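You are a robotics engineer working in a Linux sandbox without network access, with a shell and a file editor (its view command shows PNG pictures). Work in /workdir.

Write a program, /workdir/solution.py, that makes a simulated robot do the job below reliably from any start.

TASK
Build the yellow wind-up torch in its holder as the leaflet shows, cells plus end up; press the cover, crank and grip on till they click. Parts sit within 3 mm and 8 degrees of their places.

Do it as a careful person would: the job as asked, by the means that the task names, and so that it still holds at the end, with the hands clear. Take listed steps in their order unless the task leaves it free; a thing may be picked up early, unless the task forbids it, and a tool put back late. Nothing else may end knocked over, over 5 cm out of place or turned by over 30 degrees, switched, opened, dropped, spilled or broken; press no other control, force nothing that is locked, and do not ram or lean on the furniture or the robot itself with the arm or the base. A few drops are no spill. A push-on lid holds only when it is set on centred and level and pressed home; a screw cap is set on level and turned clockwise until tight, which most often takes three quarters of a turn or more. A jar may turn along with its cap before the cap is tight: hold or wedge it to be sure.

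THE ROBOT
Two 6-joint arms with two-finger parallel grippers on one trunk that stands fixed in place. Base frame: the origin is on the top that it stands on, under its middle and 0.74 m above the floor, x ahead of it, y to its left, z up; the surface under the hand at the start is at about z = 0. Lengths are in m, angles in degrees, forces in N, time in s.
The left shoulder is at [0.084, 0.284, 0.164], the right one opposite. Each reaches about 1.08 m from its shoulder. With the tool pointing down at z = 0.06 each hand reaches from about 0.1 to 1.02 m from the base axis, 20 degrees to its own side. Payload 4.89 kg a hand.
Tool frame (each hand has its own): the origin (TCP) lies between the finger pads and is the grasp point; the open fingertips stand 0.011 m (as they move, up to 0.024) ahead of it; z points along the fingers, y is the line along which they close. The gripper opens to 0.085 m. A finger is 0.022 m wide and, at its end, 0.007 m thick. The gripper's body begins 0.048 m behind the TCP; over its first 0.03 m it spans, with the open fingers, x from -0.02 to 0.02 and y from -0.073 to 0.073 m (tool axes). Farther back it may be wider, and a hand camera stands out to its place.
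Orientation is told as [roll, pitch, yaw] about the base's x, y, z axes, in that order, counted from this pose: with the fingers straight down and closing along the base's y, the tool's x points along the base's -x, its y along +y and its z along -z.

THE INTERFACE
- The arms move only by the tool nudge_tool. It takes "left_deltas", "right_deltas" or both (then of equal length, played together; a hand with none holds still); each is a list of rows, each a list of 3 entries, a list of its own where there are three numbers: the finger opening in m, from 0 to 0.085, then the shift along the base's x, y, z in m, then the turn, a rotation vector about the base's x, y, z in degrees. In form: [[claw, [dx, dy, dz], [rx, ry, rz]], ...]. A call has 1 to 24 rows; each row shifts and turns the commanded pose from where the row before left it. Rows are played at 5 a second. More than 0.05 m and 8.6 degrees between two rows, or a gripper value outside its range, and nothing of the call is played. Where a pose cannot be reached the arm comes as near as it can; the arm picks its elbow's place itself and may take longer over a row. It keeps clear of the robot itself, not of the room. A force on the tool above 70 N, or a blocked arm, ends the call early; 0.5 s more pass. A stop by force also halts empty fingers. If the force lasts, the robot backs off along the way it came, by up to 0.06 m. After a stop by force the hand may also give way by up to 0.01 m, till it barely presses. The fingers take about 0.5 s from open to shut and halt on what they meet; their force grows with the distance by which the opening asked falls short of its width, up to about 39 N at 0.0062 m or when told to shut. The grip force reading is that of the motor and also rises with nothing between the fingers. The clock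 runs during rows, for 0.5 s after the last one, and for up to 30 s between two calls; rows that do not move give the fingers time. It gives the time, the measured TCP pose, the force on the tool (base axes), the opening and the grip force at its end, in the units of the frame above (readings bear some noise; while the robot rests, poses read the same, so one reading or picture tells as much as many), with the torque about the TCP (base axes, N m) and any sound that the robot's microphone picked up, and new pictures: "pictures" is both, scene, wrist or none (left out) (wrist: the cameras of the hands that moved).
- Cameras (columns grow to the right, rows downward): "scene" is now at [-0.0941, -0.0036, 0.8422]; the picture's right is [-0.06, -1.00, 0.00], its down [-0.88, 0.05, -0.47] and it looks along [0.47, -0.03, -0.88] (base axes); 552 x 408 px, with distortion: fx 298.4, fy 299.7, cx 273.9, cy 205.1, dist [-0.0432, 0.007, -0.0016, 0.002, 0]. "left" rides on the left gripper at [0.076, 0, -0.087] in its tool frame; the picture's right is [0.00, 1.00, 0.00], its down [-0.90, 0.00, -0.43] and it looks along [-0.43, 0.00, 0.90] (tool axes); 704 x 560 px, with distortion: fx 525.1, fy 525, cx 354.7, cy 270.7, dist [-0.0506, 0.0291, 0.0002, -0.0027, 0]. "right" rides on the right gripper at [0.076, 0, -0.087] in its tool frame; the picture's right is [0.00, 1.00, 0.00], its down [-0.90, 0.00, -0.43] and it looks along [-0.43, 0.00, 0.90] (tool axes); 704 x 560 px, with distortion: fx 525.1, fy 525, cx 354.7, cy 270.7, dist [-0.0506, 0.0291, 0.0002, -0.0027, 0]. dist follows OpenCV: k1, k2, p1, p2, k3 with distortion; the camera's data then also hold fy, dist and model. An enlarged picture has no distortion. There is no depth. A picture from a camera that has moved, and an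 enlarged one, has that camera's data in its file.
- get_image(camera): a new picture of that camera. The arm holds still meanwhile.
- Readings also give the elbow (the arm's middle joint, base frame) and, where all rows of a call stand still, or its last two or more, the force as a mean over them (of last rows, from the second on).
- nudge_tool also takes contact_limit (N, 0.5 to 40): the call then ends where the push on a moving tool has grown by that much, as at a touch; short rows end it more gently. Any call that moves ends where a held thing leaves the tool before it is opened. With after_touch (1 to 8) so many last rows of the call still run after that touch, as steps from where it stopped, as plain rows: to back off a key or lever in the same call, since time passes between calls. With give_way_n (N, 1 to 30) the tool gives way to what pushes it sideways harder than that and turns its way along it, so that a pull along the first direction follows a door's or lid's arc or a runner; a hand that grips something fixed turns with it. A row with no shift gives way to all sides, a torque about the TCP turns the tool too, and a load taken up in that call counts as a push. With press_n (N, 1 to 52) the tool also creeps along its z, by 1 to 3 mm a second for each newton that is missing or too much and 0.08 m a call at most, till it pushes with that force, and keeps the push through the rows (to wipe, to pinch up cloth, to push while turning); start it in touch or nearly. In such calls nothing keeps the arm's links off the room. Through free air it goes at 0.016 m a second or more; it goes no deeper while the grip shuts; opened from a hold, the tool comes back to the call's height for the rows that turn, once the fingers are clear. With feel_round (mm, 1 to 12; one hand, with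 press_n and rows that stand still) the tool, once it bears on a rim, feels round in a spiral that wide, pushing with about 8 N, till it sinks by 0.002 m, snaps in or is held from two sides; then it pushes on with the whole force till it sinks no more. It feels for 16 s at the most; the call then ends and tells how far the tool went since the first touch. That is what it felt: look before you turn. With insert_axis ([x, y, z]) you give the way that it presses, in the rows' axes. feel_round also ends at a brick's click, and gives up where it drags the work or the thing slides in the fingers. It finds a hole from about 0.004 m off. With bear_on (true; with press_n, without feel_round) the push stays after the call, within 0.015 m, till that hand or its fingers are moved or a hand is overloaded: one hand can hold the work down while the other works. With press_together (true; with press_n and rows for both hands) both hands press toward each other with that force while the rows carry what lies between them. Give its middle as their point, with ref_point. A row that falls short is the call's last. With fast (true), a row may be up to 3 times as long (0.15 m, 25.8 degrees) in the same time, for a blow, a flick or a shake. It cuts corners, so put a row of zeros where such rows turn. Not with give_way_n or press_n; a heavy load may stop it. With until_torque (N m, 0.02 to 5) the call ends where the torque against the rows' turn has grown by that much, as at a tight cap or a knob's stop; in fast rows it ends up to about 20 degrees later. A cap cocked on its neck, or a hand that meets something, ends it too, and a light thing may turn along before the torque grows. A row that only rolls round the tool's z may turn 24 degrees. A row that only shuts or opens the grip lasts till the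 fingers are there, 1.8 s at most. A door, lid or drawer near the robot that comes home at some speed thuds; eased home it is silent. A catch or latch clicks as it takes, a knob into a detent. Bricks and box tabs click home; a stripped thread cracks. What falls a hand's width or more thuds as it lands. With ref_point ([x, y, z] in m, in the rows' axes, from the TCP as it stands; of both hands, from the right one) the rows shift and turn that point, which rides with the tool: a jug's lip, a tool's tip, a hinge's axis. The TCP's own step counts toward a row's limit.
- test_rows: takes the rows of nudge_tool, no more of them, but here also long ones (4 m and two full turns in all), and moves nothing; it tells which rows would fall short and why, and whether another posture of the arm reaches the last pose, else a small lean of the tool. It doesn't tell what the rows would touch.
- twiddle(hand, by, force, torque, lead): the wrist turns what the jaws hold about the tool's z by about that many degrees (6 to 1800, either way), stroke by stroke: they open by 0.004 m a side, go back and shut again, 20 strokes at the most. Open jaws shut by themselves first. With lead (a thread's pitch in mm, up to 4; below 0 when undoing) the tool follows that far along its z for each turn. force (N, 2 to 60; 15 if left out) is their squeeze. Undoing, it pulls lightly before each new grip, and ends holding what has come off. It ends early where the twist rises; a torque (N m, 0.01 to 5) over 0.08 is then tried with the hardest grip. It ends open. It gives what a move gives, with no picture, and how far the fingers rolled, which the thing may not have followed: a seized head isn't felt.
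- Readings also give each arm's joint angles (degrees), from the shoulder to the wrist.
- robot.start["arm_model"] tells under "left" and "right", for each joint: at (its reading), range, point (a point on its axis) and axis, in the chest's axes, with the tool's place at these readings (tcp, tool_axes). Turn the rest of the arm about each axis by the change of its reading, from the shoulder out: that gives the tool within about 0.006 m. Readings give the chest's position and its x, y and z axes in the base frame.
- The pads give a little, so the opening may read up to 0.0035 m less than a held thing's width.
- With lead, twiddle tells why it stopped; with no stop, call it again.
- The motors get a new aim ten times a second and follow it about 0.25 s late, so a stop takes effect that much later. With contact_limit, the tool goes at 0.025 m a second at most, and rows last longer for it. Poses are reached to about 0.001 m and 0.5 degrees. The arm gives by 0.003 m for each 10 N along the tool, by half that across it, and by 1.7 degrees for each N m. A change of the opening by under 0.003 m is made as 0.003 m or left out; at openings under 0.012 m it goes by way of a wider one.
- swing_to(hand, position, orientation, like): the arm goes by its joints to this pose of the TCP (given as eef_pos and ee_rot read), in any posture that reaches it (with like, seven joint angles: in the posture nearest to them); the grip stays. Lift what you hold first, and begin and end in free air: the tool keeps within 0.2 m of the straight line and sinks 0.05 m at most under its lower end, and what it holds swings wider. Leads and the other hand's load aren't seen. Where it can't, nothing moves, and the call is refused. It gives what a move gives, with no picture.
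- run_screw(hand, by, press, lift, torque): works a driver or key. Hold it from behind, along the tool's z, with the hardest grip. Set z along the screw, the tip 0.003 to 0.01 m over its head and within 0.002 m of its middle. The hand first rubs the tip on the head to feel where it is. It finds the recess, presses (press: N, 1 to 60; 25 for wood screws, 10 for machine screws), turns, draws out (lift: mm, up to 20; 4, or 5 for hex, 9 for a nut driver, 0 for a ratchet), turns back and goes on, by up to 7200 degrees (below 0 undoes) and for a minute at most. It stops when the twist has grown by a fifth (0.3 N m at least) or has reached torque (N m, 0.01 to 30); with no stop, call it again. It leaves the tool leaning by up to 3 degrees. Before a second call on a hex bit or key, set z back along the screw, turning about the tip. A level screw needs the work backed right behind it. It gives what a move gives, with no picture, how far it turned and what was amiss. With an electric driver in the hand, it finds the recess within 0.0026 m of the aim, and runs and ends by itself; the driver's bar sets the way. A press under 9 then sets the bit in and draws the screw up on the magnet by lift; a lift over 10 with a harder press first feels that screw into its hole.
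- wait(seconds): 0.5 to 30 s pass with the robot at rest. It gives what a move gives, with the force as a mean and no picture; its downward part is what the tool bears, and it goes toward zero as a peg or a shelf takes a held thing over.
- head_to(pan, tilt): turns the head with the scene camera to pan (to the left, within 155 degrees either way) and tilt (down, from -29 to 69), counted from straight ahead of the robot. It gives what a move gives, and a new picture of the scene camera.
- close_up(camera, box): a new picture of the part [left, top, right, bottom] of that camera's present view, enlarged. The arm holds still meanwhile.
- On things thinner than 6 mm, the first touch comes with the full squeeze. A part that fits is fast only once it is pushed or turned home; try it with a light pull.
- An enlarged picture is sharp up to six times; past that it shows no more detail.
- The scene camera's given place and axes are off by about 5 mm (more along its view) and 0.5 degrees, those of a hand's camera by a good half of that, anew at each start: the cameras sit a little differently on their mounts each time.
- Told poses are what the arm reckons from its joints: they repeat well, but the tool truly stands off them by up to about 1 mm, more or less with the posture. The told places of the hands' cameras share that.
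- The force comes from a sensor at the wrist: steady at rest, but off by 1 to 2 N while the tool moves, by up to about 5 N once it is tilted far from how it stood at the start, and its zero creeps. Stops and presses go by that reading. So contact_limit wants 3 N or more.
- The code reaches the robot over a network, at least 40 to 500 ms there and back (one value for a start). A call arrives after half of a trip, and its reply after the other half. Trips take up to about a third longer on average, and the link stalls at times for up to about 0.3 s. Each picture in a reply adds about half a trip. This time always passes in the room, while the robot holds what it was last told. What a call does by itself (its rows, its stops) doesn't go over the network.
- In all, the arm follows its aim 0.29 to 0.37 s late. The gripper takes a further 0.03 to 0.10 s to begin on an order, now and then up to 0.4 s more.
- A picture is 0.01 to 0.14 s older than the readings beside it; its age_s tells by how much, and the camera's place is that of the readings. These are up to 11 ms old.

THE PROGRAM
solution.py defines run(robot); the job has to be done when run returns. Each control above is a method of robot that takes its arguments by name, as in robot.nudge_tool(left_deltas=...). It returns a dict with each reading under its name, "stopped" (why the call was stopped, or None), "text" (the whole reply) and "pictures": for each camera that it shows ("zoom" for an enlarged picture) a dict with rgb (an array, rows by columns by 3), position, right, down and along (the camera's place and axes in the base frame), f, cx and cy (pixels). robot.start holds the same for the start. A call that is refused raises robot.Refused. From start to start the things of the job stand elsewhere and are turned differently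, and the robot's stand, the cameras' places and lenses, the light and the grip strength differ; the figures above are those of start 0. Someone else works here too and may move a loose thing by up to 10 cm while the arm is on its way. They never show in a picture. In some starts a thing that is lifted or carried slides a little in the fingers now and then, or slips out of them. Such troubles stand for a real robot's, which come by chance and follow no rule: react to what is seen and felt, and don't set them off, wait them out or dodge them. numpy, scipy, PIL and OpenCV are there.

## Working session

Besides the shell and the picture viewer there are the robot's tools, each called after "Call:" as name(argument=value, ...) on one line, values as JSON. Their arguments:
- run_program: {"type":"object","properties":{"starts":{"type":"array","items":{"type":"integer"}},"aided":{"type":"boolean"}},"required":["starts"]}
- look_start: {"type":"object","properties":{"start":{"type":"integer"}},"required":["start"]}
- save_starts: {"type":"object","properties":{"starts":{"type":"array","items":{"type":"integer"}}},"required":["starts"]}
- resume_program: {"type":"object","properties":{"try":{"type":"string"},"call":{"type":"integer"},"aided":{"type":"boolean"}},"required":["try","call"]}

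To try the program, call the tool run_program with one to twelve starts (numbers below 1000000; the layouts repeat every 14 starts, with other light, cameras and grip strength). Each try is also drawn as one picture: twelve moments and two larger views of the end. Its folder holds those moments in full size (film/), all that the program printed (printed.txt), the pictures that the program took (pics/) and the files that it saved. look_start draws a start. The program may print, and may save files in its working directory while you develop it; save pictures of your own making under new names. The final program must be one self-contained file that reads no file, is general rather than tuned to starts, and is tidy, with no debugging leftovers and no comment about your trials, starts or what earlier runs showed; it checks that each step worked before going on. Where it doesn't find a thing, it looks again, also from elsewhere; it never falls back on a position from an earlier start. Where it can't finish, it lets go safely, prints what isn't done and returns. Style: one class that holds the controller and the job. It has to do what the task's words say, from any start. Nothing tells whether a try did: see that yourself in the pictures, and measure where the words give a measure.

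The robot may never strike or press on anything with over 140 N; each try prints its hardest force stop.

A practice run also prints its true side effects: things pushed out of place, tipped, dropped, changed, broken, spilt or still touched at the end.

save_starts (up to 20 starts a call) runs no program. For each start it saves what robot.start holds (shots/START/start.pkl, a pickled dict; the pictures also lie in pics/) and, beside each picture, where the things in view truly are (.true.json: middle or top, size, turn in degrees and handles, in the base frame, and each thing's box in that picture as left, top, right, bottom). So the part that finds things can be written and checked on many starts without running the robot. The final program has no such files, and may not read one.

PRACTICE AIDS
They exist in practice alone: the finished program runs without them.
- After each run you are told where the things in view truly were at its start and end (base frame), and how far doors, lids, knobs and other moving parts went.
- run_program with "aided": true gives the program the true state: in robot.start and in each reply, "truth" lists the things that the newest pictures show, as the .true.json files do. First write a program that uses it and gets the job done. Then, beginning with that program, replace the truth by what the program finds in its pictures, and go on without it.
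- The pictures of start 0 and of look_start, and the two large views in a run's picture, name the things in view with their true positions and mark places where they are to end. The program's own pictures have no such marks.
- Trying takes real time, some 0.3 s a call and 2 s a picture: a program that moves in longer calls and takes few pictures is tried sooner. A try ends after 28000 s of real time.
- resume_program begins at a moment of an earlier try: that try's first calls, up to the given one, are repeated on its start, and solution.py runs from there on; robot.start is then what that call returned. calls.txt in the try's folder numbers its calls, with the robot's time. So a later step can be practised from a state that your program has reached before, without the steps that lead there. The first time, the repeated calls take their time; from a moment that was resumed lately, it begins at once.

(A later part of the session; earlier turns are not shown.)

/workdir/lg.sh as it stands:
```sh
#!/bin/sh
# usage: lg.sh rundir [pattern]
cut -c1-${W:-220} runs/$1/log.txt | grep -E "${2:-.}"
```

```bash
cd /workdir; cat src/80_job.py; cat tmp/t5.py; cat mv.py
```

```text
    # Choosing how to hold a part

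    def low_obstacles(self):
        """The boxes round the things on the table, and a layer over it that holds those not yet seen."""
        obstacles = [slab(frame((0.15, 0, -0.017)), (2, 2, 0.1))]
        for name, pose in self.poses.items():
            if name != self.held:
                low, high = KINDS[name].low, KINDS[name].high
                obstacles.append(slab(pose @ frame((low + high) / 2), high - low, 0, 4 * MM))
        return obstacles

    def load_spheres(self):
        if not self.held:
            return np.zeros((0, 4))
        low, high = KINDS[self.held].low, KINDS[self.held].high
        axes = [np.linspace(a + 0.003, b - 0.003, int((b - a) / 0.025) + 2) for a, b in zip(low, high)]
        points = apply(self.in_hand, list(itertools.product(*axes)))
        return np.column_stack([points, np.full(len(points), 0.004)])

    def clouds_beside(self, name):
        return np.vstack([apply(pose, KINDS[other].cloud) for other, pose in self.poses.items() if other != name])

    def finger_gaps(self, name, hands, narrowest, widest):
        """For poses of the hand, the least gap between the fingers and the things other than the named one."""
        middle, points = hands[0][:3, 3], self.clouds_beside(name)
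        floor = min(hand[2, 3] for hand in hands) - tip_depth(narrowest) - 0.012
        points = points[(np.linalg.norm(points[:, :2] - middle[:2], axis=1) < 0.07 + widest / 2) & (points[:, 2] > floor)]
        return np.array([finger_distances(apply(inverse(hand), points), narrowest, widest).min(initial=0.01)
                         for hand in hands])

    def arm_costs(self, hand, flipped, ways, opening):
        """For some ways of the hand, each three poses, how awkward they are for an arm in a posture."""
        states = np.array([state_from_pose(hand, pose, flipped) for way in ways for pose in way])
        gaps = self.clearance(hand, states, self.obstacles(hand), [], hand_spheres(opening)).reshape(-1, 3).min(axis=1)
        return np.where(gaps > 0, 4 * np.exp(-np.abs(gaps) / 0.008) + (states[::3, 5] / 150) ** 4, np.inf)

    def costs(self, name, ways, narrowest, widest):
        """The same for each arm and posture, with the risk of touching other things added."""
        gaps = self.finger_gaps(name, [way[0] for way in ways], narrowest, widest)
        risks = np.where(gaps > 0.3 * MM, 12 * np.exp(-np.abs(gaps) / (1.2 * MM)), np.inf)
        return {arm: risks + self.arm_costs(*arm, ways, widest) for arm in itertools.product(HANDS, (False, True))}

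    def change_cost(self, hand, flipped):
        return 1.5 * flipped + 2 * (hand != self.hand or flipped != self.flipped())

    def headroom(self, goal):
        """How far above a pose a part is carried, so as to clear all that is built."""
        top = max(apply(self.poses[name], corners_of(KINDS[name]))[:, 2].max() for name in ["holder", *self.built])
        return max(top + 0.012, 0.042) - goal[2, 3]

    @staticmethod
    def grasp_pose(hold, yaw, tilt):
        """The hand's pose in a part's frame; a leaning hand holds it near the pads' lower corner."""
        corner = 0.007 * np.clip(tilt / 20, -1, 1)
        rise = (0.011 - abs(corner)) * abs(np.sin(np.radians(tilt)))
        return frame((hold.x, 0, hold.height + rise), yaw, tilt) @ frame((-corner, 0, tip_depth(hold.width)))

    def plans(self, name, start, goals, tilts, seating=True):
        """Ways to take a part at a pose and to set it at one of some goals, the best first."""
        entry, result = KINDS[name], []
        for hold, tilt in itertools.product(entry.holds, tilts):
            yaws = range(0, 360, 10) if hold.yaw is None else (hold.yaw, hold.yaw + 180)
            grasps = [self.grasp_pose(hold, yaw, tilt) for yaw in yaws]
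            taking = self.costs(name, [way_up(start @ grasp) for grasp in grasps], hold.width, hold.width + TAKING_PLAY)
            if all(np.isinf(costs).all() for costs in taking.values()):
                continue
            for number, goal in enumerate(goals):
                rises = np.linspace(0, self.headroom(goal), 3)
                ways = [[moved(goal @ grasp, rise * UP) for rise in rises] for grasp in grasps]
                leaving = self.costs(name, ways, hold.width, hold.width + LEAVING_PLAY)
                for arm, i in itertools.product(taking, range(len(grasps))):
                    j = i if entry.period else leaving[arm].argmin()
                    cost = taking[arm][i] + leaving[arm][j] + self.change_cost(*arm) + abs(tilt) / 10 + hold.cost
                    if np.isfinite(cost):
                        result.append(SimpleNamespace(
                            cost=cost, arm=arm, hold=hold, grasp=grasps[i], goal=goal, release=goal @ grasps[j],
                            number=number, seating=seating))
        return sorted(result, key=lambda plan: plan.cost)

    def seats(self, name):
        entry = KINDS[name]
        return turned(self.poses[entry.host] @ entry.seat, (0, 180) if entry.period == 180 else (0,))

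    def free_spots(self, name):
        """Poses on the table at which a part would have room round it, the roomiest first."""
        entry, points, spots = KINDS[name], self.clouds_beside(name), []
        fixed = [*MAST, self.leaflet_slab(), slab(self.poses["holder"] @ frame((0, -0.42, 0)), (2, 0.4, 1))]
        for x, y, yaw in itertools.product(np.arange(0.15, 0.33, 0.02), np.arange(-0.22, 0.221, 0.02),
                                           (0, 90, 180, 270)[:int(entry.period // 90) or 1]):
            spot = frame((x, y, 0), yaw) @ frame(-(entry.low + entry.high) / 2 * (1, 1, 0))
            body = slab(frame((x, y, 0), yaw), (*(entry.high - entry.low)[:2], 1))
            room = min(slab_distances([body], points[::3]).min(), slab_distances(fixed, apply(spot, corners_of(entry))).min())
            if room > 0.012:
                spots.append((np.hypot(x - 0.26, y) / 8 - min(room, 0.04), spot))
        return [spot for _, spot in sorted(spots, key=lambda pair: pair[0])]

    def choose(self, name, tried):
        """The best plan for a part: straight to its seat or, where that is awkward, first to a handier spot."""
        def cost(plan):
            return plan.cost + sum(5 / (1 + np.abs(plan.grasp - other.grasp).sum()) for other in tried if other.arm == plan.arm)

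        start, seats = self.poses[name], self.seats(name)
        options = self.plans(name, start, seats, (0,))
        if options and min(map(cost, options)) < 13:
            return min(options, key=cost)
        onward = [(plan.cost, spot) for spot in self.free_spots(name)[:8] for plan in self.plans(name, spot, seats, (0,))[:1]]
        onward = sorted(onward, key=lambda pair: pair[0])[:4]
        for tilts in ((0,), *TILTS):
            options += self.plans(name, start, seats, [tilt for tilt in tilts if tilt])
            for plan in self.plans(name, start, [spot for _, spot in onward], tilts, seating=False):
                plan.cost += onward[plan.number][0] + 1
                options.append(plan)
            if options and min(map(cost, options)) < 13:
                break
        if not options:
            raise RuntimeError(f"no arm can get at the {name}")
        return min(options, key=cost)

    # Handling a part

    def take(self, name, plan):
        """Grasps a part and lifts it; tells whether it is in the hand. A part that is gone is forgotten."""
        entry = KINDS[name]
        self.opening[self.hand] = plan.hold.width + TAKING_PLAY
        if not self.travel(way_up(self.poses[name] @ plan.grasp)[-1]):
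            return False
        self.rest()
        view = self.look_at(name, 0.012)
        pose, score = match_either_way(view, entry, self.poses.pop(name), 0.01, 6)
        self.note(view, name, pose, score)
        if score < 0.42:
            return False
        self.poses[name] = pose if entry.period else frame(pose[:3, 3], yaw_of(plan.start))
        grasp, low, high = way_up(self.poses[name] @ plan.grasp)
        if abs(wrapped(yaw_of(high) - yaw_of(self.pose()))) > 20 or not self.travel(high):
            return False
        if self.glide(low, 0.005, contact_limit=6) and self.glide(grasp, 0.004, contact_limit=6):
            self.set_fingers(0)
            self.say("width", self.width() * 1000, self.force())
            if abs(self.width() - plan.hold.width + MM) < 3 * MM and self.sight_hold(name):
                self.nudge(self.rows_along([self.pose(), low], 0.004) + self.rows_along([low, high]))
                if self.holding():
                    return True
            self.set_fingers(plan.hold.width + TAKING_PLAY)
        self.glide(high, 0.01)
        del self.poses[name]
        return False

    def holding(self):
        """Tells whether a part is still between the fingers; one that has slipped out is forgotten."""
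        if self.held and self.width() < self.held_width - 2.5 * MM:
            self.say("LOST", self.held, self.width() * 1000)
            del self.poses[self.held]
            self.held = None
        return bool(self.held)

    def place(self, name, plan):
        """Sets the held part at the plan's goal and lets go, but only once it is in its guides; gives how far
        above the goal it then was, or None if it did not get there."""
        entry, height = KINDS[name], self.headroom(plan.goal)
        guide, large = entry.entry * plan.seating, entry.high[0] > 0.05
        above = moved(plan.release, height * UP)
        if plan.seating and large:
            asides = [above @ frame((0, side * 0.065, rise)) for rise in (0, 0.03) for side in (1, -1)]
            if not any(self.travel(pose) and self.holding() and self.sight_host(name) for pose in asides):
                return None
        if not self.travel(above):
            return None
        for attempt in range(4):
            self.rest()
            if not self.holding() or not self.check_hold() or (plan.seating and not large and not self.sight_host(name)):
                return None
            goal = self.seats(name)[plan.number] if plan.seating else plan.goal
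            turned_goal = goal if entry.period else goal @ frame(yaw=yaw_of(inverse(goal) @ self.pose_of(name)))
            hand = turned_goal @ inverse(self.in_hand)
            near = moved(hand, (guide + 3 * MM) * UP)
            if self.glide(moved(hand, height * UP)) and self.glide(near, 0.005, contact_limit=6):
                if not large:
                    self.aim(near, self.in_hand[:3, 3])
                self.say("  near", (inverse(goal) @ self.pose_of(name)))
                self.lower(guide + (3 if name == "button" else 5) * MM, 5)
                self.say("  low", (inverse(goal) @ self.pose_of(name)), self.force())
                self.ease()
                if self.holding() and self.check_hold():
                    x, y, gap = (inverse(goal) @ self.pose_of(name))[:3, 3]
                    self.say("  offset", inverse(goal) @ self.pose_of(name), self.force())
                    if gap < max(1.5 * MM, guide - 3 * MM) and np.hypot(x, y) < 2 * MM:
                        self.let_go(plan, goal)
                        return gap
            if not self.holding():
                return None
            self.rise(hand[2, 3] + height - self.pose()[2, 3], 0.01)
        return None

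    def ease(self):
        """Takes back a push on what is under the hand, so that it does not sink when it lets go."""
        if self.force()[2] > 3:
            self.nudge([(round(self.force()[2] / STIFFNESS / MM - 0.3) * MM * UP, np.zeros(3)), STILL])

    def let_go(self, plan, goal):
        name, self.held = self.held, None
        self.poses[name] = goal
        self.set_fingers(plan.hold.width + LEAVING_PLAY)
        self.rise(max(self.headroom(goal), KINDS[name].high[2] + 0.012), 0.01)

    def press(self, name):
        """Pushes a part home with the shut fingertips; tells whether it clicked or came down to its seat."""
        entry, snaps = KINDS[name], self.snaps
        spot = apply(self.poses[name], entry.press) + tip_depth(0) * UP
        ways = [[frame(spot + rise * UP, yaw) for rise in (0, 0.012, 0.03)] for yaw in range(0, 360, 15)]
        cost, arm, number = min((cost + 3 * self.change_cost(*arm), arm, number)
                                for arm, costs in self.costs(name, ways, 0, 0).items() for number, cost in enumerate(costs))
        if np.isinf(cost):
            return False
        self.take_up(*arm)
        home, near, high = ways[number]
        self.opening[self.hand] = 0
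        if not (self.travel(high) and self.glide(near, 0.005, contact_limit=6)):
            return False
        self.lower(0.014, 6)
        done = False
        for _ in range(16):
            gap, force = self.pose()[2, 3] - home[2, 3], self.force()[2]
            self.say("  press", gap * 1000, self.force(), self.snaps)
            done = self.snaps > snaps if entry.clicks else gap < 0.7 * MM
            if done or force > 56 or gap < -2.5 * MM:
                break
            self.nudge([(on_grid(self.force() * (1, 1, 0) / STIFFNESS / 2, SHIFT_GRID) - 2 * MM * UP, np.zeros(3))])
        self.rise(0.03 + force / STIFFNESS, 0.01)
        return done

    def take_up(self, hand, flipped):
        self.use_arm(hand, flipped)
        if hand not in self.calibrated:
            self.calibrate()

    # The job

    def find(self, name):
        self.take_stock(self.scene_views()[1], forget=True)
        if name not in self.poses:
            raise RuntimeError(f"the {name} is nowhere to be seen")

    def fit(self, name):
        """Carries out one step of the leaflet."""
        entry, tried = KINDS[name], []
        for _ in range(8):
            if name not in self.poses:
                self.find(name)
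            plan = self.choose(name, tried)
            plan.start = self.poses[name]
            self.say("==", name, plan.arm, "cost", float(plan.cost), "seating", plan.seating, plan.grasp, plan.goal)
            self.take_up(*plan.arm)
            snaps = self.snaps
            gap = self.place(name, plan) if self.take(name, plan) else None
            if gap is None:
                tried.append(plan)
                if self.holding():
                    raise RuntimeError(f"the {name} does not go in")
            elif plan.seating:
                self.built.append(name)
                if entry.press is not None and (self.snaps == snaps if entry.clicks else gap > MM):
                    self.say("pressed", self.press(name))
                    self.set_fingers(0.04)
                if not self.inspect(name):
                    self.say("INSPECTION FAILED", name)
                return
        raise RuntimeError(f"the {name} could not be fitted")

    def build(self):
        self.park_both()
        self.get_bearings()
        for name in STEPS:
            self.keep(name)
            self.fit(name)
        self.park()
import sys; sys.path.insert(0,'/workdir')
from dv import *
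def d(p): return f"{p.arm[0][0]}{'B' if p.arm[1] else ''}{p.cost:.0f}"+(f"t{tilt_of(p.grasp):.0f}" if tilt_of(p.grasp)>1 else '')+(f"h{p.hold.cost:.0f}" if p.hold.cost else '')+('' if p.seating else '>'+mmm(p.goal))
for k in map(int,sys.argv[1:]):
    b=X(SimpleNamespace(start=pickle.load(open(f'shots/{k}/start.pkl','rb')))); b.poses=layout(k); b.leaflet=leaf(k); b.reading=dict(b.reading)
    out=[]; t0=time.time()
    for name in STEPS:
        o=name[:3]+name[-1]+':'
        for i in range(3):
            try: p=b.choose(name,[])
            except RuntimeError: o+='NONE'; break
            b.hand=p.arm[0]; b.reading[b.hand+'_joint angles']=[0,0,0,0,0,-90 if p.arm[1] else 90,0]; o+=d(p)
            if p.seating: break
            b.poses[name]=p.goal
        out.append(o); b.poses[name]=b.seats(name)[0]; b.built.append(name)
    print(k,' '.join(out),round(time.time()-t0))
import sys,glob,cv2,numpy as np,pickle
from PIL import Image
# mv.py run:n,n,n ... [raw]
ims=[]; S=400
for a in sys.argv[1:]:
    r,ns=a.split(':')
    for n in ns.split(','):
        raw=n.endswith('r'); n=int(n.rstrip('r')); f=glob.glob(f'/workdir/runs/{r}/v/{n:03d}_*.jpg')[0]
        if raw:
            im=cv2.imdecode(pickle.load(open(f[:-4]+'.pkl','rb'))['png'],1)[::-1,::-1]; h,w=im.shape[:2]; k=S/max(h,w); im=cv2.resize(im,(int(w*k),int(h*k)),interpolation=cv2.INTER_AREA); im=np.pad(im,((0,S-im.shape[0]),(0,S-im.shape[1]),(0,0)))
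        else: im=cv2.resize(np.array(Image.open(f)),(S,S),interpolation=cv2.INTER_AREA)
        im=np.ascontiguousarray(im); cv2.putText(im,f.split('/')[-1][:-4],(3,14),0,.5,(255,255,0),1); ims.append(im)
c=min(4,len(ims))
while len(ims)%c: ims.append(ims[0]*0)
Image.fromarray(np.vstack([np.hstack(ims[i:i+c]) for i in range(0,len(ims),c)])).save('/workdir/tmp/m.png')
```

```bash
cd /workdir; W=260 ./lg.sh 017_start15 | head -150; tail -1 runs/017_start15/log.txt
```

```text
10 holder [172.9 -18.8 -1.7 y-90.0 t0.0] leaflet [344.7 33.9 -0.0 y0.7 t0.0]
52 pads 0.71 [1.4 1.1 -1.0 y-0.1 t0.1]
52   1 get_bearings holder score 0.77 [165.8 -9.5 0.2 y-90.1 t0.0]
52   2 get_bearings holder score 0.72 [165.9 -9.6 0.2 y-90.1 t0.1]
52   3 get_bearings holder score 0.73 [165.4 -9.6 -0.7 y-90.0 t0.1]
52   4 get_bearings holder score 0.72 [165.6 -9.4 0.2 y-90.2 t0.1]
52   5 get_bearings holder score 0.73 [165.7 -9.8 0.1 y-90.2 t0.2]
52 mount [-1.3 -1.1 -1.1 y-0.0 t0.1] holder [165.7 -9.6 0.0 y-90.1 t0.0]
52   6 stock MISSING [] cover [231.5 -256.7 0.0 y-87.8 t0.0] case [282.9 231.5 0.0 y-86.4 t0.0] board [45.3 -100.5 4.0 y57.3 t0.0] lens [23.8 -134.5 4.0 y57.5 t0.0] rest [34.4 -117.3 -0.0 y57.6 t0.0] red gear [108.4 286.2 0.0 y-0.0 t0.0] blue gear [109.7 167.8
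52 == case ('right', False) cost 4.53 seating True [0.0 0.0 22.0 y180.0 t0.0] [165.7 -12.0 8.0 y-90.1 t0.0]
75   7 fit case score 0.73 [281.7 231.8 0.0 y-86.6 t0.0]
85 width 56.0 [-0.2 -0.1  0.6]
85   8 take case score 0.63 [281.2 231.6 0.0 y-86.5 t0.0]
85   in hand [0.4 0.0 -22.1 y-179.9 t0.2] bias [0.2 0.0 0.6 y-0.1 t0.2]
91   9 <genexpr> holder score 0.37 [165.5 -9.6 0.0 y-90.1 t0.0]
91   host alone [0.0 0.0 0.0 y0.0 t0.0] 0.37
95   10 place case score 0.71 [165.7 -12.0 42.0 y-89.9 t0.1]
95   slide 0.02 [ 0.01 -0.    0.  ] [ 0.01 -0.   -0.01]
98   near [-0.4 -0.5 11.1 y-0.2 t0.1]
103 heard None stopped stopped in row 14 (right hand): the force on the tool changed by as much as was asked; the commanded pose now lies on the row's line, as far along as the tool got
103   low [-0.0 -0.1 -0.2 y-0.1 t0.2] [0.1 0.4 0.2]
103   11 place case score 0.72 [165.3 -12.2 8.4 y-90.3 t0.1]
103   slide 0.12 [ 0.01 -0.02  0.02] [-0.15  0.05 -0.02]
103   offset [-0.0 -0.1 -0.2 y-0.1 t0.2] [0.1 0.4 0.2]
108   12 fit case score 0.73 [165.4 -12.3 8.0 y-90.3 t0.0]
108   inspect [0.3 -0.0 0.0 y-0.2 t0.0]
108 == cell 1 ('right', False) cost 5.14 seating True [0.0 0.0 33.5 y80.0 t0.0] [181.8 -36.5 11.0 y-90.1 t0.0]
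114   13 fit cell 1 score 0.69 [157.0 279.8 0.0 y0.0 t0.0]
123 width 14.0 [-0.2  0.2  0.4]
123   14 take cell 1 score 0.69 [157.2 279.8 0.0 y-0.0 t0.0]
123   in hand [0.4 -0.0 -33.4 y-80.2 t0.2] bias [-0.1 -0.3 0.6 y0.0 t0.3]
130   15 place cell 1 score 0.68 [180.9 -35.4 53.0 y19.4 t1.0]
130   slide 0.06 [-0.01  0.02  0.19] [0.51 0.14 0.  ]
130   16 place case score 0.66 [165.4 -12.2 8.0 y-90.2 t0.0]
130   host alone [0.0 0.0 0.0 y-0.0 t0.0] 0.71
138   near [0.0 0.0 8.7 y109.7 t0.8]
141 heard None stopped stopped in row 12 (right hand): the force on the tool changed by as much as was asked; the commanded pose now lies on the row's line, as far along as the tool got
141   low [-0.2 0.1 -0.2 y109.7 t0.8] [-0.1 -0.1  0.6]
141   17 place cell 1 score 0.66 [182.0 -37.4 11.8 y19.4 t0.7]
141   slide 0.12 [ 0.13 -0.42  0.33] [-0.77 -0.31 -0.02]
141   offset [-0.2 0.1 -0.2 y109.7 t0.8] [-0.1 -0.1  0.6]
146   18 fit cell 1 score 0.67 [181.8 -36.5 11.0 y-90.3 t0.0]
146   inspect [-0.3 0.1 0.0 y-0.0 t0.0]
146 == cell 2 ('right', False) cost 5.26 seating True [0.0 0.0 33.5 y50.0 t0.0] [148.9 -36.6 11.0 y-90.3 t0.0]
152   19 fit cell 2 score 0.70 [255.5 81.9 0.0 y-0.0 t0.0]
164 width 14.0 [-0.1  0.2  0.5]
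164   20 take cell 2 score 0.72 [255.1 82.3 0.0 y0.0 t0.0]
164   in hand [0.2 0.1 -32.9 y-50.1 t0.1] bias [-0.2 -0.3 0.7 y-0.0 t0.4]
170   21 place cell 2 score 0.65 [148.9 -35.8 51.9 y-10.1 t0.8]
170   slide 0.06 [ 0.14  0.13 -0.16] [ 0.22 -0.33 -0.  ]
170   22 place case score 0.63 [165.4 -12.4 8.0 y-90.3 t0.0]
170   host alone [0.0 -0.0 0.0 y0.0 t0.0] 0.68
178   near [0.0 -0.1 8.6 y80.2 t0.7]
181 heard None stopped stopped in row 12 (right hand): the force on the tool changed by as much as was asked; the commanded pose now lies on the row's line, as far along as the tool got
181   low [-0.2 -0.0 0.0 y80.2 t0.7] [-0.3  0.2  0.7]
181   23 place cell 2 score 0.67 [148.1 -37.2 12.1 y-10.1 t1.0]
181   slide 0.14 [-0.46 -0.26  0.39] [-0.39  0.95  0.01]
181   offset [-0.2 -0.0 0.0 y80.2 t0.7] [-0.3  0.2  0.7]
187   24 fit cell 2 score 0.61 [148.7 -36.8 11.0 y-90.3 t0.0]
187   inspect [-0.0 -0.2 0.0 y0.0 t0.0]
187 == cell 3 ('right', False) cost 8.35 seating True [0.0 0.0 33.5 y80.0 t0.0] [165.2 -37.0 11.0 y-90.3 t0.0]
192   25 fit cell 3 score 0.67 [170.2 137.0 0.0 y0.0 t0.0]
202 width 14.0 [-0.3  0.1  0. ]
202   26 take cell 3 score 0.69 [169.7 137.2 0.0 y-0.0 t0.0]
202   in hand [-0.0 0.1 -33.7 y-79.9 t0.2] bias [-0.1 -0.2 0.3 y-0.0 t0.3]
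210   27 place cell 3 score 0.62 [167.0 -37.0 51.9 y99.6 t1.0]
210   slide 0.08 [ 0.48 -0.11  0.57] [-0.42 -0.4   0.  ]
210   28 place case score 0.59 [165.3 -12.3 8.0 y-90.0 t0.0]
210   host alone [0.0 0.0 0.0 y-0.1 t0.0] 0.64
216   near [-0.1 -0.1 9.2 y-170.3 t0.3]
220 heard None stopped stopped in row 12 (right hand): the force on the tool changed by as much as was asked; the commanded pose now lies on the row's line, as far along as the tool got
220   low [0.0 0.0 -0.1 y-170.3 t0.3] [0.1 0.4 0.6]
220   29 place cell 3 score 0.58 [165.6 -37.0 11.4 y99.6 t0.8]
220   slide 0.04 [ 0.14 -0.06  0.22] [-0.21 -0.22  0.  ]
220   offset [0.0 0.0 -0.1 y-170.3 t0.3] [0.1 0.4 0.6]
225   30 fit cell 3 score 0.61 [165.2 -36.3 11.0 y-90.1 t0.0]
225   inspect [-0.6 -0.1 0.0 y-0.0 t0.0]
225 == dynamo ('left', False) cost 3.13 seating True [0.0 0.0 36.0 y-140.0 t0.0] [157.4 42.2 11.0 y-90.1 t0.0]
270 pads 0.72 [2.0 0.2 -2.4 y-0.1 t0.1]
270   31 take_up holder score 0.76 [165.1 -9.6 0.1 y-90.1 t0.1]
270   32 take_up holder score 0.77 [164.7 -9.9 -0.4 y-90.0 t0.1]
270   33 take_up holder score 0.71 [165.1 -9.3 0.3 y-90.1 t0.2]
270   34 take_up holder score 0.66 [164.8 -9.6 0.0 y-90.1 t0.1]
270   35 take_up holder score 0.67 [165.2 -9.8 -0.0 y-90.1 t0.1]
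270 mount [-0.4 -0.8 -3.0 y-0.0 t0.2] holder [165.0 -9.7 0.0 y-90.1 t0.0]
282   36 fit dynamo score 0.65 [70.0 92.4 -0.0 y5.2 t0.0]
293 width 6.8 [ 0.5 -0.2  0.1]
293   37 take dynamo score 0.66 [69.6 92.5 -0.0 y5.0 t0.0]
293   in hand [0.7 0.0 -35.8 y145.0 t0.4] bias [-0.2 -0.1 -0.4 y0.6 t0.3]
300   38 place dynamo score 0.56 [157.5 41.5 52.9 y105.4 t0.7]
300   slide 0.04 [0.06 0.03 0.01] [ 0.07 -0.17 -0.01]
300   39 place case score 0.53 [164.8 -11.8 8.0 y-90.2 t0.0]
300   host alone [-0.1 -0.0 0.0 y0.1 t0.0] 0.66
309   near [-0.0 0.1 7.4 y-165.0 t0.4]
312 heard None stopped stopped in row 11 (left hand): the force on the tool changed by as much as was asked; the commanded pose now lies on the row's line, as far along as the tool got
312   low [0.1 -0.0 -0.2 y-165.0 t0.4] [ 0.8 -0.1  1.1]
312   40 place dynamo score 0.65 [157.0 42.7 10.6 y105.4 t0.4]
312   slide 0.05 [-0.01  0.14  0.13] [ 0.26 -0.11 -0.06]
312   offset [0.1 -0.0 -0.2 y-165.0 t0.4] [ 0.8 -0.1  1.1]
317   41 fit dynamo score 0.64 [156.9 43.0 11.0 y-89.3 t0.0]
317   inspect [-0.2 0.0 -0.0 y0.9 t0.0]
317 == white gear ('left', False) cost 4.12 seating True [0.0 0.0 29.2 y-70.0 t0.0] [171.3 30.3 22.0 y-90.2 t0.0]
322   42 fit white gear score 0.80 [12.7 141.9 0.0 y-2.1 t0.0]
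333 width 8.8 [0.6 0.  0. ]
333   43 take white gear score 0.71 [12.4 142.1 0.0 y-2.2 t0.0]
333   in hand [-0.1 0.0 -29.6 y67.7 t0.1] bias [-0.1 0.2 0.3 y0.1 t0.2]
339   44 place white gear score 0.56 [170.7 30.7 51.7 y7.6 t0.2]
339   slide 0.02 [-0.04  0.06  0.06] [ 0.04  0.13 -0.06]
339   45 place case score 0.60 [164.6 -11.6 8.0 y-90.2 t0.0]
339   host alone [-0.1 0.0 0.0 y0.1 t0.0] 0.69
347   near [-0.1 0.3 12.0 y97.7 t1.0]
351 heard None stopped stopped in row 16 (left hand): the force on the tool changed by as much as was asked; the commanded pose now lies on the row's line, as far along as the tool got
351   low [0.6 0.6 -0.1 y97.7 t1.0] [ 0.7 -0.7  0.2]
351   46 place white gear score 0.54 [171.6 30.1 22.3 y7.5 t0.9]
351   slide 0.01 [-0.04  0.08  0.11] [ 0.06  0.02 -0.17]
351   offset [0.6 0.6 -0.1 y97.7 t1.0] [ 0.7 -0.7  0.2]
356   47 fit white gear score 0.69 [171.4 30.2 22.0 y-93.4 t0.0]
356   inspect [0.3 0.3 0.0 y-3.3 t0.0]
356 == blue gear ('left', False) cost 1.29 seating True [0.0 0.0 29.2 y-50.0 t0.0] [159.4 12.9 26.0 y-90.1 t0.0]
360   48 fit blue gear score 0.72 [108.6 167.0 0.0 y-1.5 t0.0]
369 width 8.8 [-0.7 -0.1 -0.1]
369   49 take blue gear score 0.63 [108.5 167.3 0.0 y-1.2 t0.0]
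369   in hand [-0.2 0.0 -29.7 y48.8 t0.2] bias [-0.1 0.1 0.4 y0.0 t0.2]
375   50 place blue gear score 0.53 [159.3 13.2 51.4 y-51.3 t0.2]
375   slide 0.03 [-0.01  0.11  0.1 ] [0.06 0.17 0.05]
375   51 place case score 0.71 [164.7 -11.7 8.0 y-90.0 t0.0]
375   host alone [-0.0 -0.0 0.0 y0.0 t0.0] 0.75
383   near [-0.0 -0.2 12.4 y38.6 t0.5]
387 heard None stopped stopped in row 15 (left hand): the force on the tool changed by as much as was asked; the commanded pose now lies on the row's line, as far along as the tool got
387   low [0.3 0.2 0.2 y38.6 t0.5] [ 0.9  0.6 -0.3]
387   52 place blue gear score 0.50 [159.6 12.8 26.8 y-51.0 t0.6]
387   slide 0.03 [-0.01  0.2   0.26] [0.04 0.09 0.29]
387   offset [0.3 0.2 0.2 y38.6 t0.5] [ 0.9  0.6 -0.3]
392   53 fit blue gear score 0.59 [159.4 12.2 26.0 y-91.6 t0.0]
392   inspect [0.4 0.0 0.0 y-1.6 t0.0]
392 == red gear ('right', False) cost 3.06 seating True [0.0 0.0 28.9 y140.0 t0.0] [168.8 -8.3 30.0 y-90.0 t0.0]
412   54 fit red gear score 0.69 [107.0 285.9 0.0 y0.5 t0.0]
421 width 12.1 [-0.1  0.3  0.4]
421   55 take red gear score 0.58 [106.4 285.9 0.0 y0.1 t0.0]
421   in hand [0.4 -0.0 -29.0 y-139.9 t0.1] bias [0.1 -0.1 0.2 y-0.0 t0.4]
428   56 place red gear score 0.52 [169.0 -7.7 52.6 y-39.6 t0.7]
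428   slide 0.05 [-0.04 -0.16  0.21] [-0.18  0.07  0.13]
428   57 place case score 0.61 [165.4 -11.6 8.0 y-90.1 t0.0]
428   host alone [0.0 0.0 0.0 y-0.1 t0.0] 0.63
436   near [0.0 -0.1 12.9 y50.5 t0.5]
440 heard None stopped stopped in row 16 (right hand): the force on the tool changed by as much as was asked; the commanded pose now lies on the row's line, as far along as the tool got
440   low [-0.1 0.2 -0.4 y50.5 t0.5] [0.1 0.5 0.6]
440   58 place red gear score 0.51 [169.7 -8.3 30.0 y-39.8 t0.5]
440   slide 0.03 [-0.03 -0.09  0.13] [-0.05  0.11 -0.08]
440   offset [-0.1 0.2 -0.4 y50.5 t0.5] [0.1 0.5 0.6]
952 real time 1061 cpu 96 {'swing_to': (78, 122), 'head_to': (3, 4), 'close_up': (135, 116), 'nudge_tool': (299, 644), 'wait': (58, 51)}
```

```bash
cd /workdir; for s in 14 18 21 27; do echo "--- $s"; W=300 ./lg.sh 017_start$s | tail -32; done
```

```text
--- 14
567 == crank ('left', False) cost 11.8 seating True [29.7 1.7 34.4 y-80.0 t20.0] [169.1 -8.9 47.0 y-89.8 t0.0]
615 pads 0.7 [1.4 -0.1 -1.3 y0.0 t0.1]
615   87 take_up holder score 0.71 [165.2 -10.4 -0.0 y-89.9 t0.1]
615   88 take_up holder score 0.72 [166.5 -10.8 -0.4 y-89.9 t0.0]
615   89 take_up holder score 0.66 [164.8 -10.4 0.7 y-89.9 t0.1]
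615   90 take_up holder score 0.61 [165.2 -10.7 0.0 y-90.0 t0.0]
615   91 take_up holder score 0.62 [165.3 -10.2 -0.2 y-89.9 t0.1]
615 mount [0.4 -1.2 -1.7 y-0.1 t0.3] holder [165.3 -10.5 0.0 y-89.9 t0.0]
626   92 fit crank score 0.74 [60.9 -313.4 0.0 y-14.6 t0.0]
640   93 stock MISSING [] rest [9.1 -169.2 -0.0 y-74.4 t0.0] crank [59.8 -312.9 -0.0 y-14.6 t0.0] grip [68.5 -202.0 0.0 y0.0 t0.0]
640 == crank ('left', False) cost 12.42 seating True [28.7 1.1 34.4 y-40.0 t20.0] [169.2 -9.3 47.0 y-89.6 t0.0]
660 == crank ('left', False) cost 11.29 seating True [30.0 10.9 33.3 y90.0 t42.0] [169.2 -9.3 47.0 y-89.6 t0.0]
666 == crank ('left', False) cost 11.76 seating True [39.5 5.5 33.3 y30.0 t42.0] [169.2 -9.3 47.0 y-89.6 t0.0]
684   94 fit crank score 0.72 [61.2 -312.6 0.0 y-14.8 t0.0]
700   95 stock MISSING [] rest [9.1 -169.2 -0.0 y-74.4 t0.0] crank [59.8 -312.9 -0.0 y-14.7 t0.0] grip [68.6 -202.0 0.0 y0.0 t0.0]
700 == crank ('right', False) cost 15.28 seating True [35.5 9.5 33.3 y-120.0 t42.0] [169.2 -9.3 47.0 y-89.6 t0.0]
725   96 fit crank score 0.78 [60.7 -313.1 0.0 y-15.0 t0.0]
745   97 stock MISSING [] rest [9.1 -169.2 -0.0 y-74.4 t0.0] crank [59.8 -312.9 -0.0 y-14.6 t0.0] grip [68.5 -202.0 -0.0 y0.0 t0.0]
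745 == crank ('left', False) cost 12.56 seating True [31.0 5.9 34.4 y-100.0 t30.0] [169.2 -9.3 47.0 y-89.6 t0.0]
766   98 fit crank score 0.76 [61.0 -312.8 0.0 y-14.7 t0.0]
782   99 stock MISSING [] rest [9.1 -169.2 -0.0 y-74.4 t0.0] crank [59.9 -312.9 -0.0 y-14.6 t0.0] grip [68.6 -202.1 -0.0 y0.0 t0.0]
782 == crank ('right', True) cost 17.42 seating True [37.0 8.4 33.3 y-130.0 t42.0] [169.2 -9.3 47.0 y-89.6 t0.0]
817 == crank ('right', False) cost 15.49 seating True [37.0 8.4 33.3 y-130.0 t42.0] [169.2 -9.3 47.0 y-89.6 t0.0]
846   100 fit crank score 0.79 [60.8 -312.7 0.0 y-15.0 t0.0]
851 Traceback (most recent call last):
  File "/workdir/dv.py", line 75, in dev_run
    try: (job or X.build)(b)
         ~~~~~~~~~~~~~~~~^^^
  File "<string>", line 1561, in build
  File "<string>", line 1554, in fit
RuntimeError: the crank could not be fitted
851 real time 968 cpu 127 {'swing_to': (57, 107), 'head_to': (5, 7), 'close_up': (146, 115), 'nudge_tool': (275, 538), 'wait': (54, 46)}
--- 18
924   95 fit lens score 0.61 [134.4 78.8 11.0 y-89.9 t0.0]
924   inspect [-0.6 -0.7 0.0 y-0.0 t0.0]
924 == reflector ('left', True) cost 7.72 seating True [-3.0 0.0 38.7 y0.0 t0.0] [135.1 65.8 11.0 y90.2 t0.0]
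929   96 fit reflector score 0.82 [233.6 241.0 0.0 y71.2 t0.0]
940 width 36.0 [0.9 0.1 0. ]
940   97 take reflector score 0.65 [233.7 241.1 0.0 y71.3 t0.0]
940   in hand [2.9 0.0 -39.0 y-0.0 t0.0] bias [0.8 -0.3 -0.5 y-0.0 t0.9]
947   98 place reflector score 0.76 [135.6 66.3 66.9 y90.2 t0.8]
947   slide 0.18 [ 0.09  0.01 -0.01] [0.01 0.4  0.29]
947   99 place case score 0.66 [135.3 12.0 8.0 y90.2 t0.0]
947   host alone [-0.1 0.0 0.0 y0.0 t0.0] 0.71
959   near [0.1 -0.1 9.0 y-0.3 t0.4]
962 heard None stopped stopped in row 12 (left hand): the force on the tool changed by as much as was asked; the commanded pose now lies on the row's line, as far along as the tool got
962   low [-0.3 -0.2 -0.2 y-0.3 t0.4] [0.9 0.1 1. ]
962   100 place reflector score 0.72 [135.9 67.0 9.6 y89.7 t1.5]
962   slide 0.27 [ 0.35  0.8  -0.67] [ 0.7  -0.43 -0.3 ]
962   offset [-0.3 -0.2 -0.2 y-0.3 t0.4] [0.9 0.1 1. ]
969   101 fit reflector score 0.88 [135.2 65.8 11.0 y89.9 t0.0]
969   inspect [-0.0 -0.2 0.0 y-0.3 t0.0]
969 == cover ('left', True) cost 11.23 seating True [40.0 0.0 27.5 y0.0 t0.0] [135.3 11.9 19.0 y90.2 t0.0]
975   102 fit cover score 0.74 [43.1 185.3 -0.0 y83.9 t0.0]
987 width 56.0 [1.4 0.5 4.1]
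987   103 take cover score 0.65 [43.2 184.0 -0.0 y84.0 t0.0]
987   in hand [-41.2 0.2 -28.0 y-0.1 t0.3] bias [1.0 -0.1 -0.5 y-0.1 t0.4]
1001 Traceback (most recent call last):
  File "/workdir/dv.py", line 75, in dev_run
    try: (job or X.build)(b)
         ~~~~~~~~~~~~~~~~^^^
  File "<string>", line 1561, in build
  File "<string>", line 1545, in fit
RuntimeError: the cover does not go in
1001 real time 1060 cpu 90 {'swing_to': (60, 91), 'head_to': (1, 2), 'close_up': (113, 125), 'nudge_tool': (275, 661), 'wait': (54, 60)}
--- 21
10 holder [130.8 11.5 -2.2 y89.8 t0.0] leaflet [-79.2 50.6 -0.0 y175.6 t0.0]
57 pads 0.71 [-1.2 -2.6 1.4 y-0.1 t0.1]
57   1 get_bearings holder score 0.71 [134.5 10.1 -0.2 y90.0 t0.1]
57   2 get_bearings holder score 0.77 [134.7 10.6 0.3 y89.9 t0.1]
57   3 get_bearings holder score 0.70 [134.8 10.3 0.1 y89.9 t0.0]
57   4 get_bearings holder score 0.79 [134.7 10.4 0.0 y90.0 t0.2]
57   5 get_bearings holder score 0.73 [134.8 10.2 -0.1 y89.9 t0.0]
57 mount [2.6 0.5 1.9 y-0.1 t0.0] holder [134.7 10.3 0.0 y89.9 t0.0]
57   6 stock MISSING [] cover [33.9 148.5 0.0 y70.3 t0.0] case [23.7 -247.5 0.0 y78.0 t0.0] board [254.6 55.2 4.0 y54.2 t0.0] lens [277.7 87.8 4.0 y54.5 t0.0] rest [265.5 71.1 -0.0 y54.3 t0.0] red gear [256.3 -263.4 0.0 y0.0 t0.0] blue gear [299.4 -82.6 0.0 y0.0 t0.0] white gear [167.2 -229.9 -0.0 y
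57 == case ('right', False) cost 15.88 seating True [33.9 0.0 23.6 y0.0 t10.0] [134.7 12.8 8.0 y89.9 t0.0]
90   7 fit case score 0.77 [27.3 -251.1 0.0 y78.1 t0.0]
100 width 55.9 [0.3 0.5 0.7]
100   8 take case score 0.72 [27.6 -251.1 0.0 y78.0 t0.0]
100   in hand [-29.3 -0.0 -29.6 y0.0 t10.0] bias [-0.0 0.0 0.0 y0.0 t0.1]
107   9 <genexpr> holder score 0.27 [134.6 10.6 -0.0 y90.0 t0.0]
109   10 <genexpr> holder score 0.33 [134.5 10.4 0.0 y90.0 t0.0]
109 Traceback (most recent call last):
  File "/workdir/dv.py", line 75, in dev_run
    try: (job or X.build)(b)
         ~~~~~~~~~~~~~~~~^^^
  File "<string>", line 1561, in build
  File "<string>", line 1545, in fit
RuntimeError: the case does not go in
109 real time 141 cpu 33 {'swing_to': (7, 13), 'head_to': (1, 2), 'close_up': (20, 16), 'nudge_tool': (15, 47), 'wait': (6, 5)}
--- 27
336   42 take_up holder score 0.72 [164.7 -9.2 -0.2 y-89.8 t0.1]
336   43 take_up holder score 0.65 [164.9 -9.1 0.4 y-89.9 t0.3]
336   44 take_up holder score 0.57 [164.9 -9.2 0.1 y-90.0 t0.2]
336   45 take_up holder score 0.59 [165.0 -9.1 0.1 y-90.0 t0.1]
336 mount [4.2 0.8 0.7 y-0.0 t0.2] holder [164.8 -9.1 0.0 y-89.9 t0.0]
346   46 fit white gear score 0.37 [191.9 100.1 -0.0 y2.6 t0.0]
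356   47 stock MISSING [] cover [295.9 -248.3 -0.0 y-130.8 t0.0] board [-3.1 -79.8 4.0 y88.3 t0.0] lens [-4.0 -119.9 4.0 y88.3 t0.0] rest [-3.6 -100.2 -0.0 y88.4 t0.0] red gear [-3.3 216.9 0.0 y-0.0 t0.0] blue gear [72.7 124.2 -0.0 y0.0 t0.0] white gear [195.2 100.8 -0.0 y0.0 t0.0] crank [69.2 -220.
356 == white gear ('right', True) cost 6.86 seating True [-0.0 -1.7 31.5 y-90.0 t20.0] [171.2 30.5 22.0 y-89.9 t0.0]
381   48 fit white gear score 0.34 [191.3 99.7 0.0 y2.1 t0.0]
397   49 stock MISSING [] cover [295.9 -248.3 -0.0 y-130.8 t0.0] board [-3.1 -79.8 4.0 y88.3 t0.0] lens [-4.0 -119.9 4.0 y88.3 t0.0] rest [-3.6 -100.2 -0.0 y88.4 t0.0] red gear [-3.3 216.9 0.0 y-0.0 t0.0] blue gear [72.7 124.2 -0.0 y0.0 t0.0] white gear [195.2 100.8 -0.0 y0.0 t0.0] crank [69.2 -220.
397 == white gear ('right', False) cost 6.41 seating True [-0.0 -1.7 31.5 y-90.0 t20.0] [171.2 30.5 22.0 y-89.9 t0.0]
419   50 fit white gear score 0.38 [192.2 99.9 0.0 y2.5 t0.0]
431   51 stock MISSING [] cover [295.9 -248.3 -0.0 y-130.8 t0.0] board [-3.1 -79.8 4.0 y88.3 t0.0] lens [-4.0 -119.9 4.0 y88.3 t0.0] rest [-3.6 -100.2 -0.0 y88.4 t0.0] red gear [-3.3 216.9 0.0 y0.0 t0.0] blue gear [72.7 124.2 -0.0 y0.0 t0.0] white gear [195.2 100.8 -0.0 y0.0 t0.0] crank [69.2 -220.0
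431 == white gear ('left', False) cost 7.48 seating True [-0.0 -1.7 31.5 y90.0 t20.0] [171.2 30.5 22.0 y-89.9 t0.0]
454   52 fit white gear score 0.28 [190.6 108.9 0.0 y1.6 t0.0]
466   53 stock MISSING [] cover [295.9 -248.3 -0.0 y-130.8 t0.0] board [-3.1 -79.8 4.0 y88.3 t0.0] lens [-4.1 -119.9 4.0 y88.3 t0.0] rest [-3.6 -100.2 -0.0 y88.4 t0.0] red gear [-3.3 216.9 0.0 y0.0 t0.0] blue gear [72.7 124.2 -0.0 y0.0 t0.0] white gear [195.2 100.8 -0.0 y0.0 t0.0] crank [69.1 -220.0
466 == white gear ('right', False) cost 6.0 seating True [-0.0 -1.7 31.5 y90.0 t20.0] [171.2 30.5 22.0 y-89.9 t0.0]
486   54 fit white gear score 0.26 [190.9 108.2 -0.0 y2.3 t0.0]
496   55 stock MISSING [] cover [295.9 -248.3 -0.0 y-130.8 t0.0] board [-3.1 -79.8 4.0 y88.3 t0.0] lens [-4.1 -119.9 4.0 y88.3 t0.0] rest [-3.6 -100.2 -0.0 y88.4 t0.0] red gear [-3.3 216.9 0.0 y0.0 t0.0] blue gear [72.7 124.2 -0.0 y0.0 t0.0] white gear [195.2 100.8 -0.0 y0.0 t0.0] crank [69.1 -220.0
496 == white gear ('left', True) cost 8.77 seating True [0.0 1.7 31.5 y90.0 t20.0] [171.2 30.5 22.0 y-89.9 t0.0]
521   56 fit white gear score 0.28 [190.5 102.7 0.0 y2.6 t0.0]
536   57 stock MISSING [] cover [295.9 -248.3 -0.0 y-130.8 t0.0] board [-3.1 -79.8 4.0 y88.3 t0.0] lens [-4.1 -119.9 4.0 y88.3 t0.0] rest [-3.6 -100.2 -0.0 y88.3 t0.0] red gear [-3.3 216.9 0.0 y0.0 t0.0] blue gear [72.7 124.2 -0.0 y0.0 t0.0] white gear [195.2 100.8 -0.0 y0.0 t0.0] crank [69.2 -220.0
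536 == white gear ('right', True) cost 8.67 seating True [-0.0 -1.7 31.5 y90.0 t20.0] [171.2 30.5 22.0 y-89.9 t0.0]
563   58 fit white gear score 0.27 [193.4 108.9 0.0 y-3.8 t0.0]
563 Traceback (most recent call last):
  File "/workdir/dv.py", line 75, in dev_run
    try: (job or X.build)(b)
         ~~~~~~~~~~~~~~~~^^^
  File "<string>", line 1561, in build
  File "<string>", line 1554, in fit
RuntimeError: the white gear could not be fitted
563 real time 627 cpu 100 {'swing_to': (64, 127), 'head_to': (8, 10), 'close_up': (132, 93), 'nudge_tool': (114, 242), 'wait': (33, 29)}
```

```bash
cd /workdir; W=330 ./lg.sh 017_start27 "stock|white|LOST|stopped in" | grep -v "changed by as much" | head -20; cat runs/017_start27/printed.txt | tail -20; ls runs/017_start27 runs/017_start27/v | head -30; python mv.py 017_start27:46r,48r,52r,47,46,48,52,6
```

```text
52   6 stock MISSING [] cover [295.9 -248.2 -0.0 y-130.8 t0.0] case [322.2 241.9 0.0 y-92.2 t0.0] board [-3.1 -79.8 4.0 y88.3 t0.0] lens [-4.1 -119.8 4.0 y88.5 t0.0] rest [-3.5 -100.0 -0.0 y88.4 t0.0] red gear [-3.2 216.8 0.0 y0.0 t0.0] blue gear [72.7 124.2 0.0 y0.0 t0.0] white gear [245.4 212.6 -0.0 y-0.0 t0.0] crank [69.2 -21
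262 == white gear ('right', False) cost 4.13 seating True [0.0 0.0 29.2 y60.0 t0.0] [171.7 29.9 22.0 y-90.0 t0.0]
269   38 fit white gear score 0.74 [246.0 213.3 -0.0 y-0.4 t0.0]
278   39 take white gear score 0.70 [245.7 213.4 -0.0 y-0.6 t0.0]
283 heard None stopped stopped in row 9 (right hand): the held thing left the tool; the commanded pose is now the measured one
283 LOST white gear 0.0
292   40 stock MISSING [] cover [295.9 -248.3 -0.0 y-130.8 t0.0] board [-3.1 -79.8 4.0 y88.3 t0.0] lens [-4.1 -119.9 4.0 y88.3 t0.0] rest [-3.6 -100.2 -0.0 y88.4 t0.0] red gear [-3.3 216.9 0.0 y-0.0 t0.0] blue gear [72.7 124.2 -0.0 y0.0 t0.0] white gear [195.2 100.8 -0.0 y0.0 t0.0] crank [69.2 -219.9 0.0 y-39.9 t0.0] reflector [
292 == white gear ('left', False) cost 5.7 seating True [-0.0 -1.7 31.5 y-90.0 t20.0] [171.7 29.9 22.0 y-90.0 t0.0]
346   46 fit white gear score 0.37 [191.9 100.1 -0.0 y2.6 t0.0]
356   47 stock MISSING [] cover [295.9 -248.3 -0.0 y-130.8 t0.0] board [-3.1 -79.8 4.0 y88.3 t0.0] lens [-4.0 -119.9 4.0 y88.3 t0.0] rest [-3.6 -100.2 -0.0 y88.4 t0.0] red gear [-3.3 216.9 0.0 y-0.0 t0.0] blue gear [72.7 124.2 -0.0 y0.0 t0.0] white gear [195.2 100.8 -0.0 y0.0 t0.0] crank [69.2 -220.0 0.0 y-39.8 t0.0] reflector [
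356 == white gear ('right', True) cost 6.86 seating True [-0.0 -1.7 31.5 y-90.0 t20.0] [171.2 30.5 22.0 y-89.9 t0.0]
381   48 fit white gear score 0.34 [191.3 99.7 0.0 y2.1 t0.0]
397   49 stock MISSING [] cover [295.9 -248.3 -0.0 y-130.8 t0.0] board [-3.1 -79.8 4.0 y88.3 t0.0] lens [-4.0 -119.9 4.0 y88.3 t0.0] rest [-3.6 -100.2 -0.0 y88.4 t0.0] red gear [-3.3 216.9 0.0 y-0.0 t0.0] blue gear [72.7 124.2 -0.0 y0.0 t0.0] white gear [195.2 100.8 -0.0 y0.0 t0.0] crank [69.2 -220.0 0.0 y-39.8 t0.0] reflector [
397 == white gear ('right', False) cost 6.41 seating True [-0.0 -1.7 31.5 y-90.0 t20.0] [171.2 30.5 22.0 y-89.9 t0.0]
419   50 fit white gear score 0.38 [192.2 99.9 0.0 y2.5 t0.0]
431   51 stock MISSING [] cover [295.9 -248.3 -0.0 y-130.8 t0.0] board [-3.1 -79.8 4.0 y88.3 t0.0] lens [-4.0 -119.9 4.0 y88.3 t0.0] rest [-3.6 -100.2 -0.0 y88.4 t0.0] red gear [-3.3 216.9 0.0 y0.0 t0.0] blue gear [72.7 124.2 -0.0 y0.0 t0.0] white gear [195.2 100.8 -0.0 y0.0 t0.0] crank [69.2 -220.0 0.0 y-39.8 t0.0] reflector [5
431 == white gear ('left', False) cost 7.48 seating True [-0.0 -1.7 31.5 y90.0 t20.0] [171.2 30.5 22.0 y-89.9 t0.0]
454   52 fit white gear score 0.28 [190.6 108.9 0.0 y1.6 t0.0]
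466   53 stock MISSING [] cover [295.9 -248.3 -0.0 y-130.8 t0.0] board [-3.1 -79.8 4.0 y88.3 t0.0] lens [-4.1 -119.9 4.0 y88.3 t0.0] rest [-3.6 -100.2 -0.0 y88.4 t0.0] red gear [-3.3 216.9 0.0 y0.0 t0.0] blue gear [72.7 124.2 -0.0 y0.0 t0.0] white gear [195.2 100.8 -0.0 y0.0 t0.0] crank [69.1 -220.0 0.0 y-39.7 t0.0] reflector [5
466 == white gear ('right', False) cost 6.0 seating True [-0.0 -1.7 31.5 y90.0 t20.0] [171.2 30.5 22.0 y-89.9 t0.0]
FAILED RuntimeError('the white gear could not be fitted') ['dynamo']
runs/017_start27:
calls.txt
film
film.png
log.txt
pics
printed.txt
solution.py
state_case.pkl
state_cell1.pkl
state_cell2.pkl
state_cell3.pkl
state_dynamo.pkl
state_fail.pkl
state_whitegear.pkl
v

runs/017_start27/v:
001_get_bearings_holder.jpg
001_get_bearings_holder.pkl
002_get_bearings_holder.jpg
002_get_bearings_holder.pkl
003_get_bearings_holder.jpg
003_get_bearings_holder.pkl
004_get_bearings_holder.jpg
004_get_bearings_holder.pkl
005_get_bearings_holder.jpg
005_get_bearings_holder.pkl
006_stock.jpg
006_stock.pkl
```

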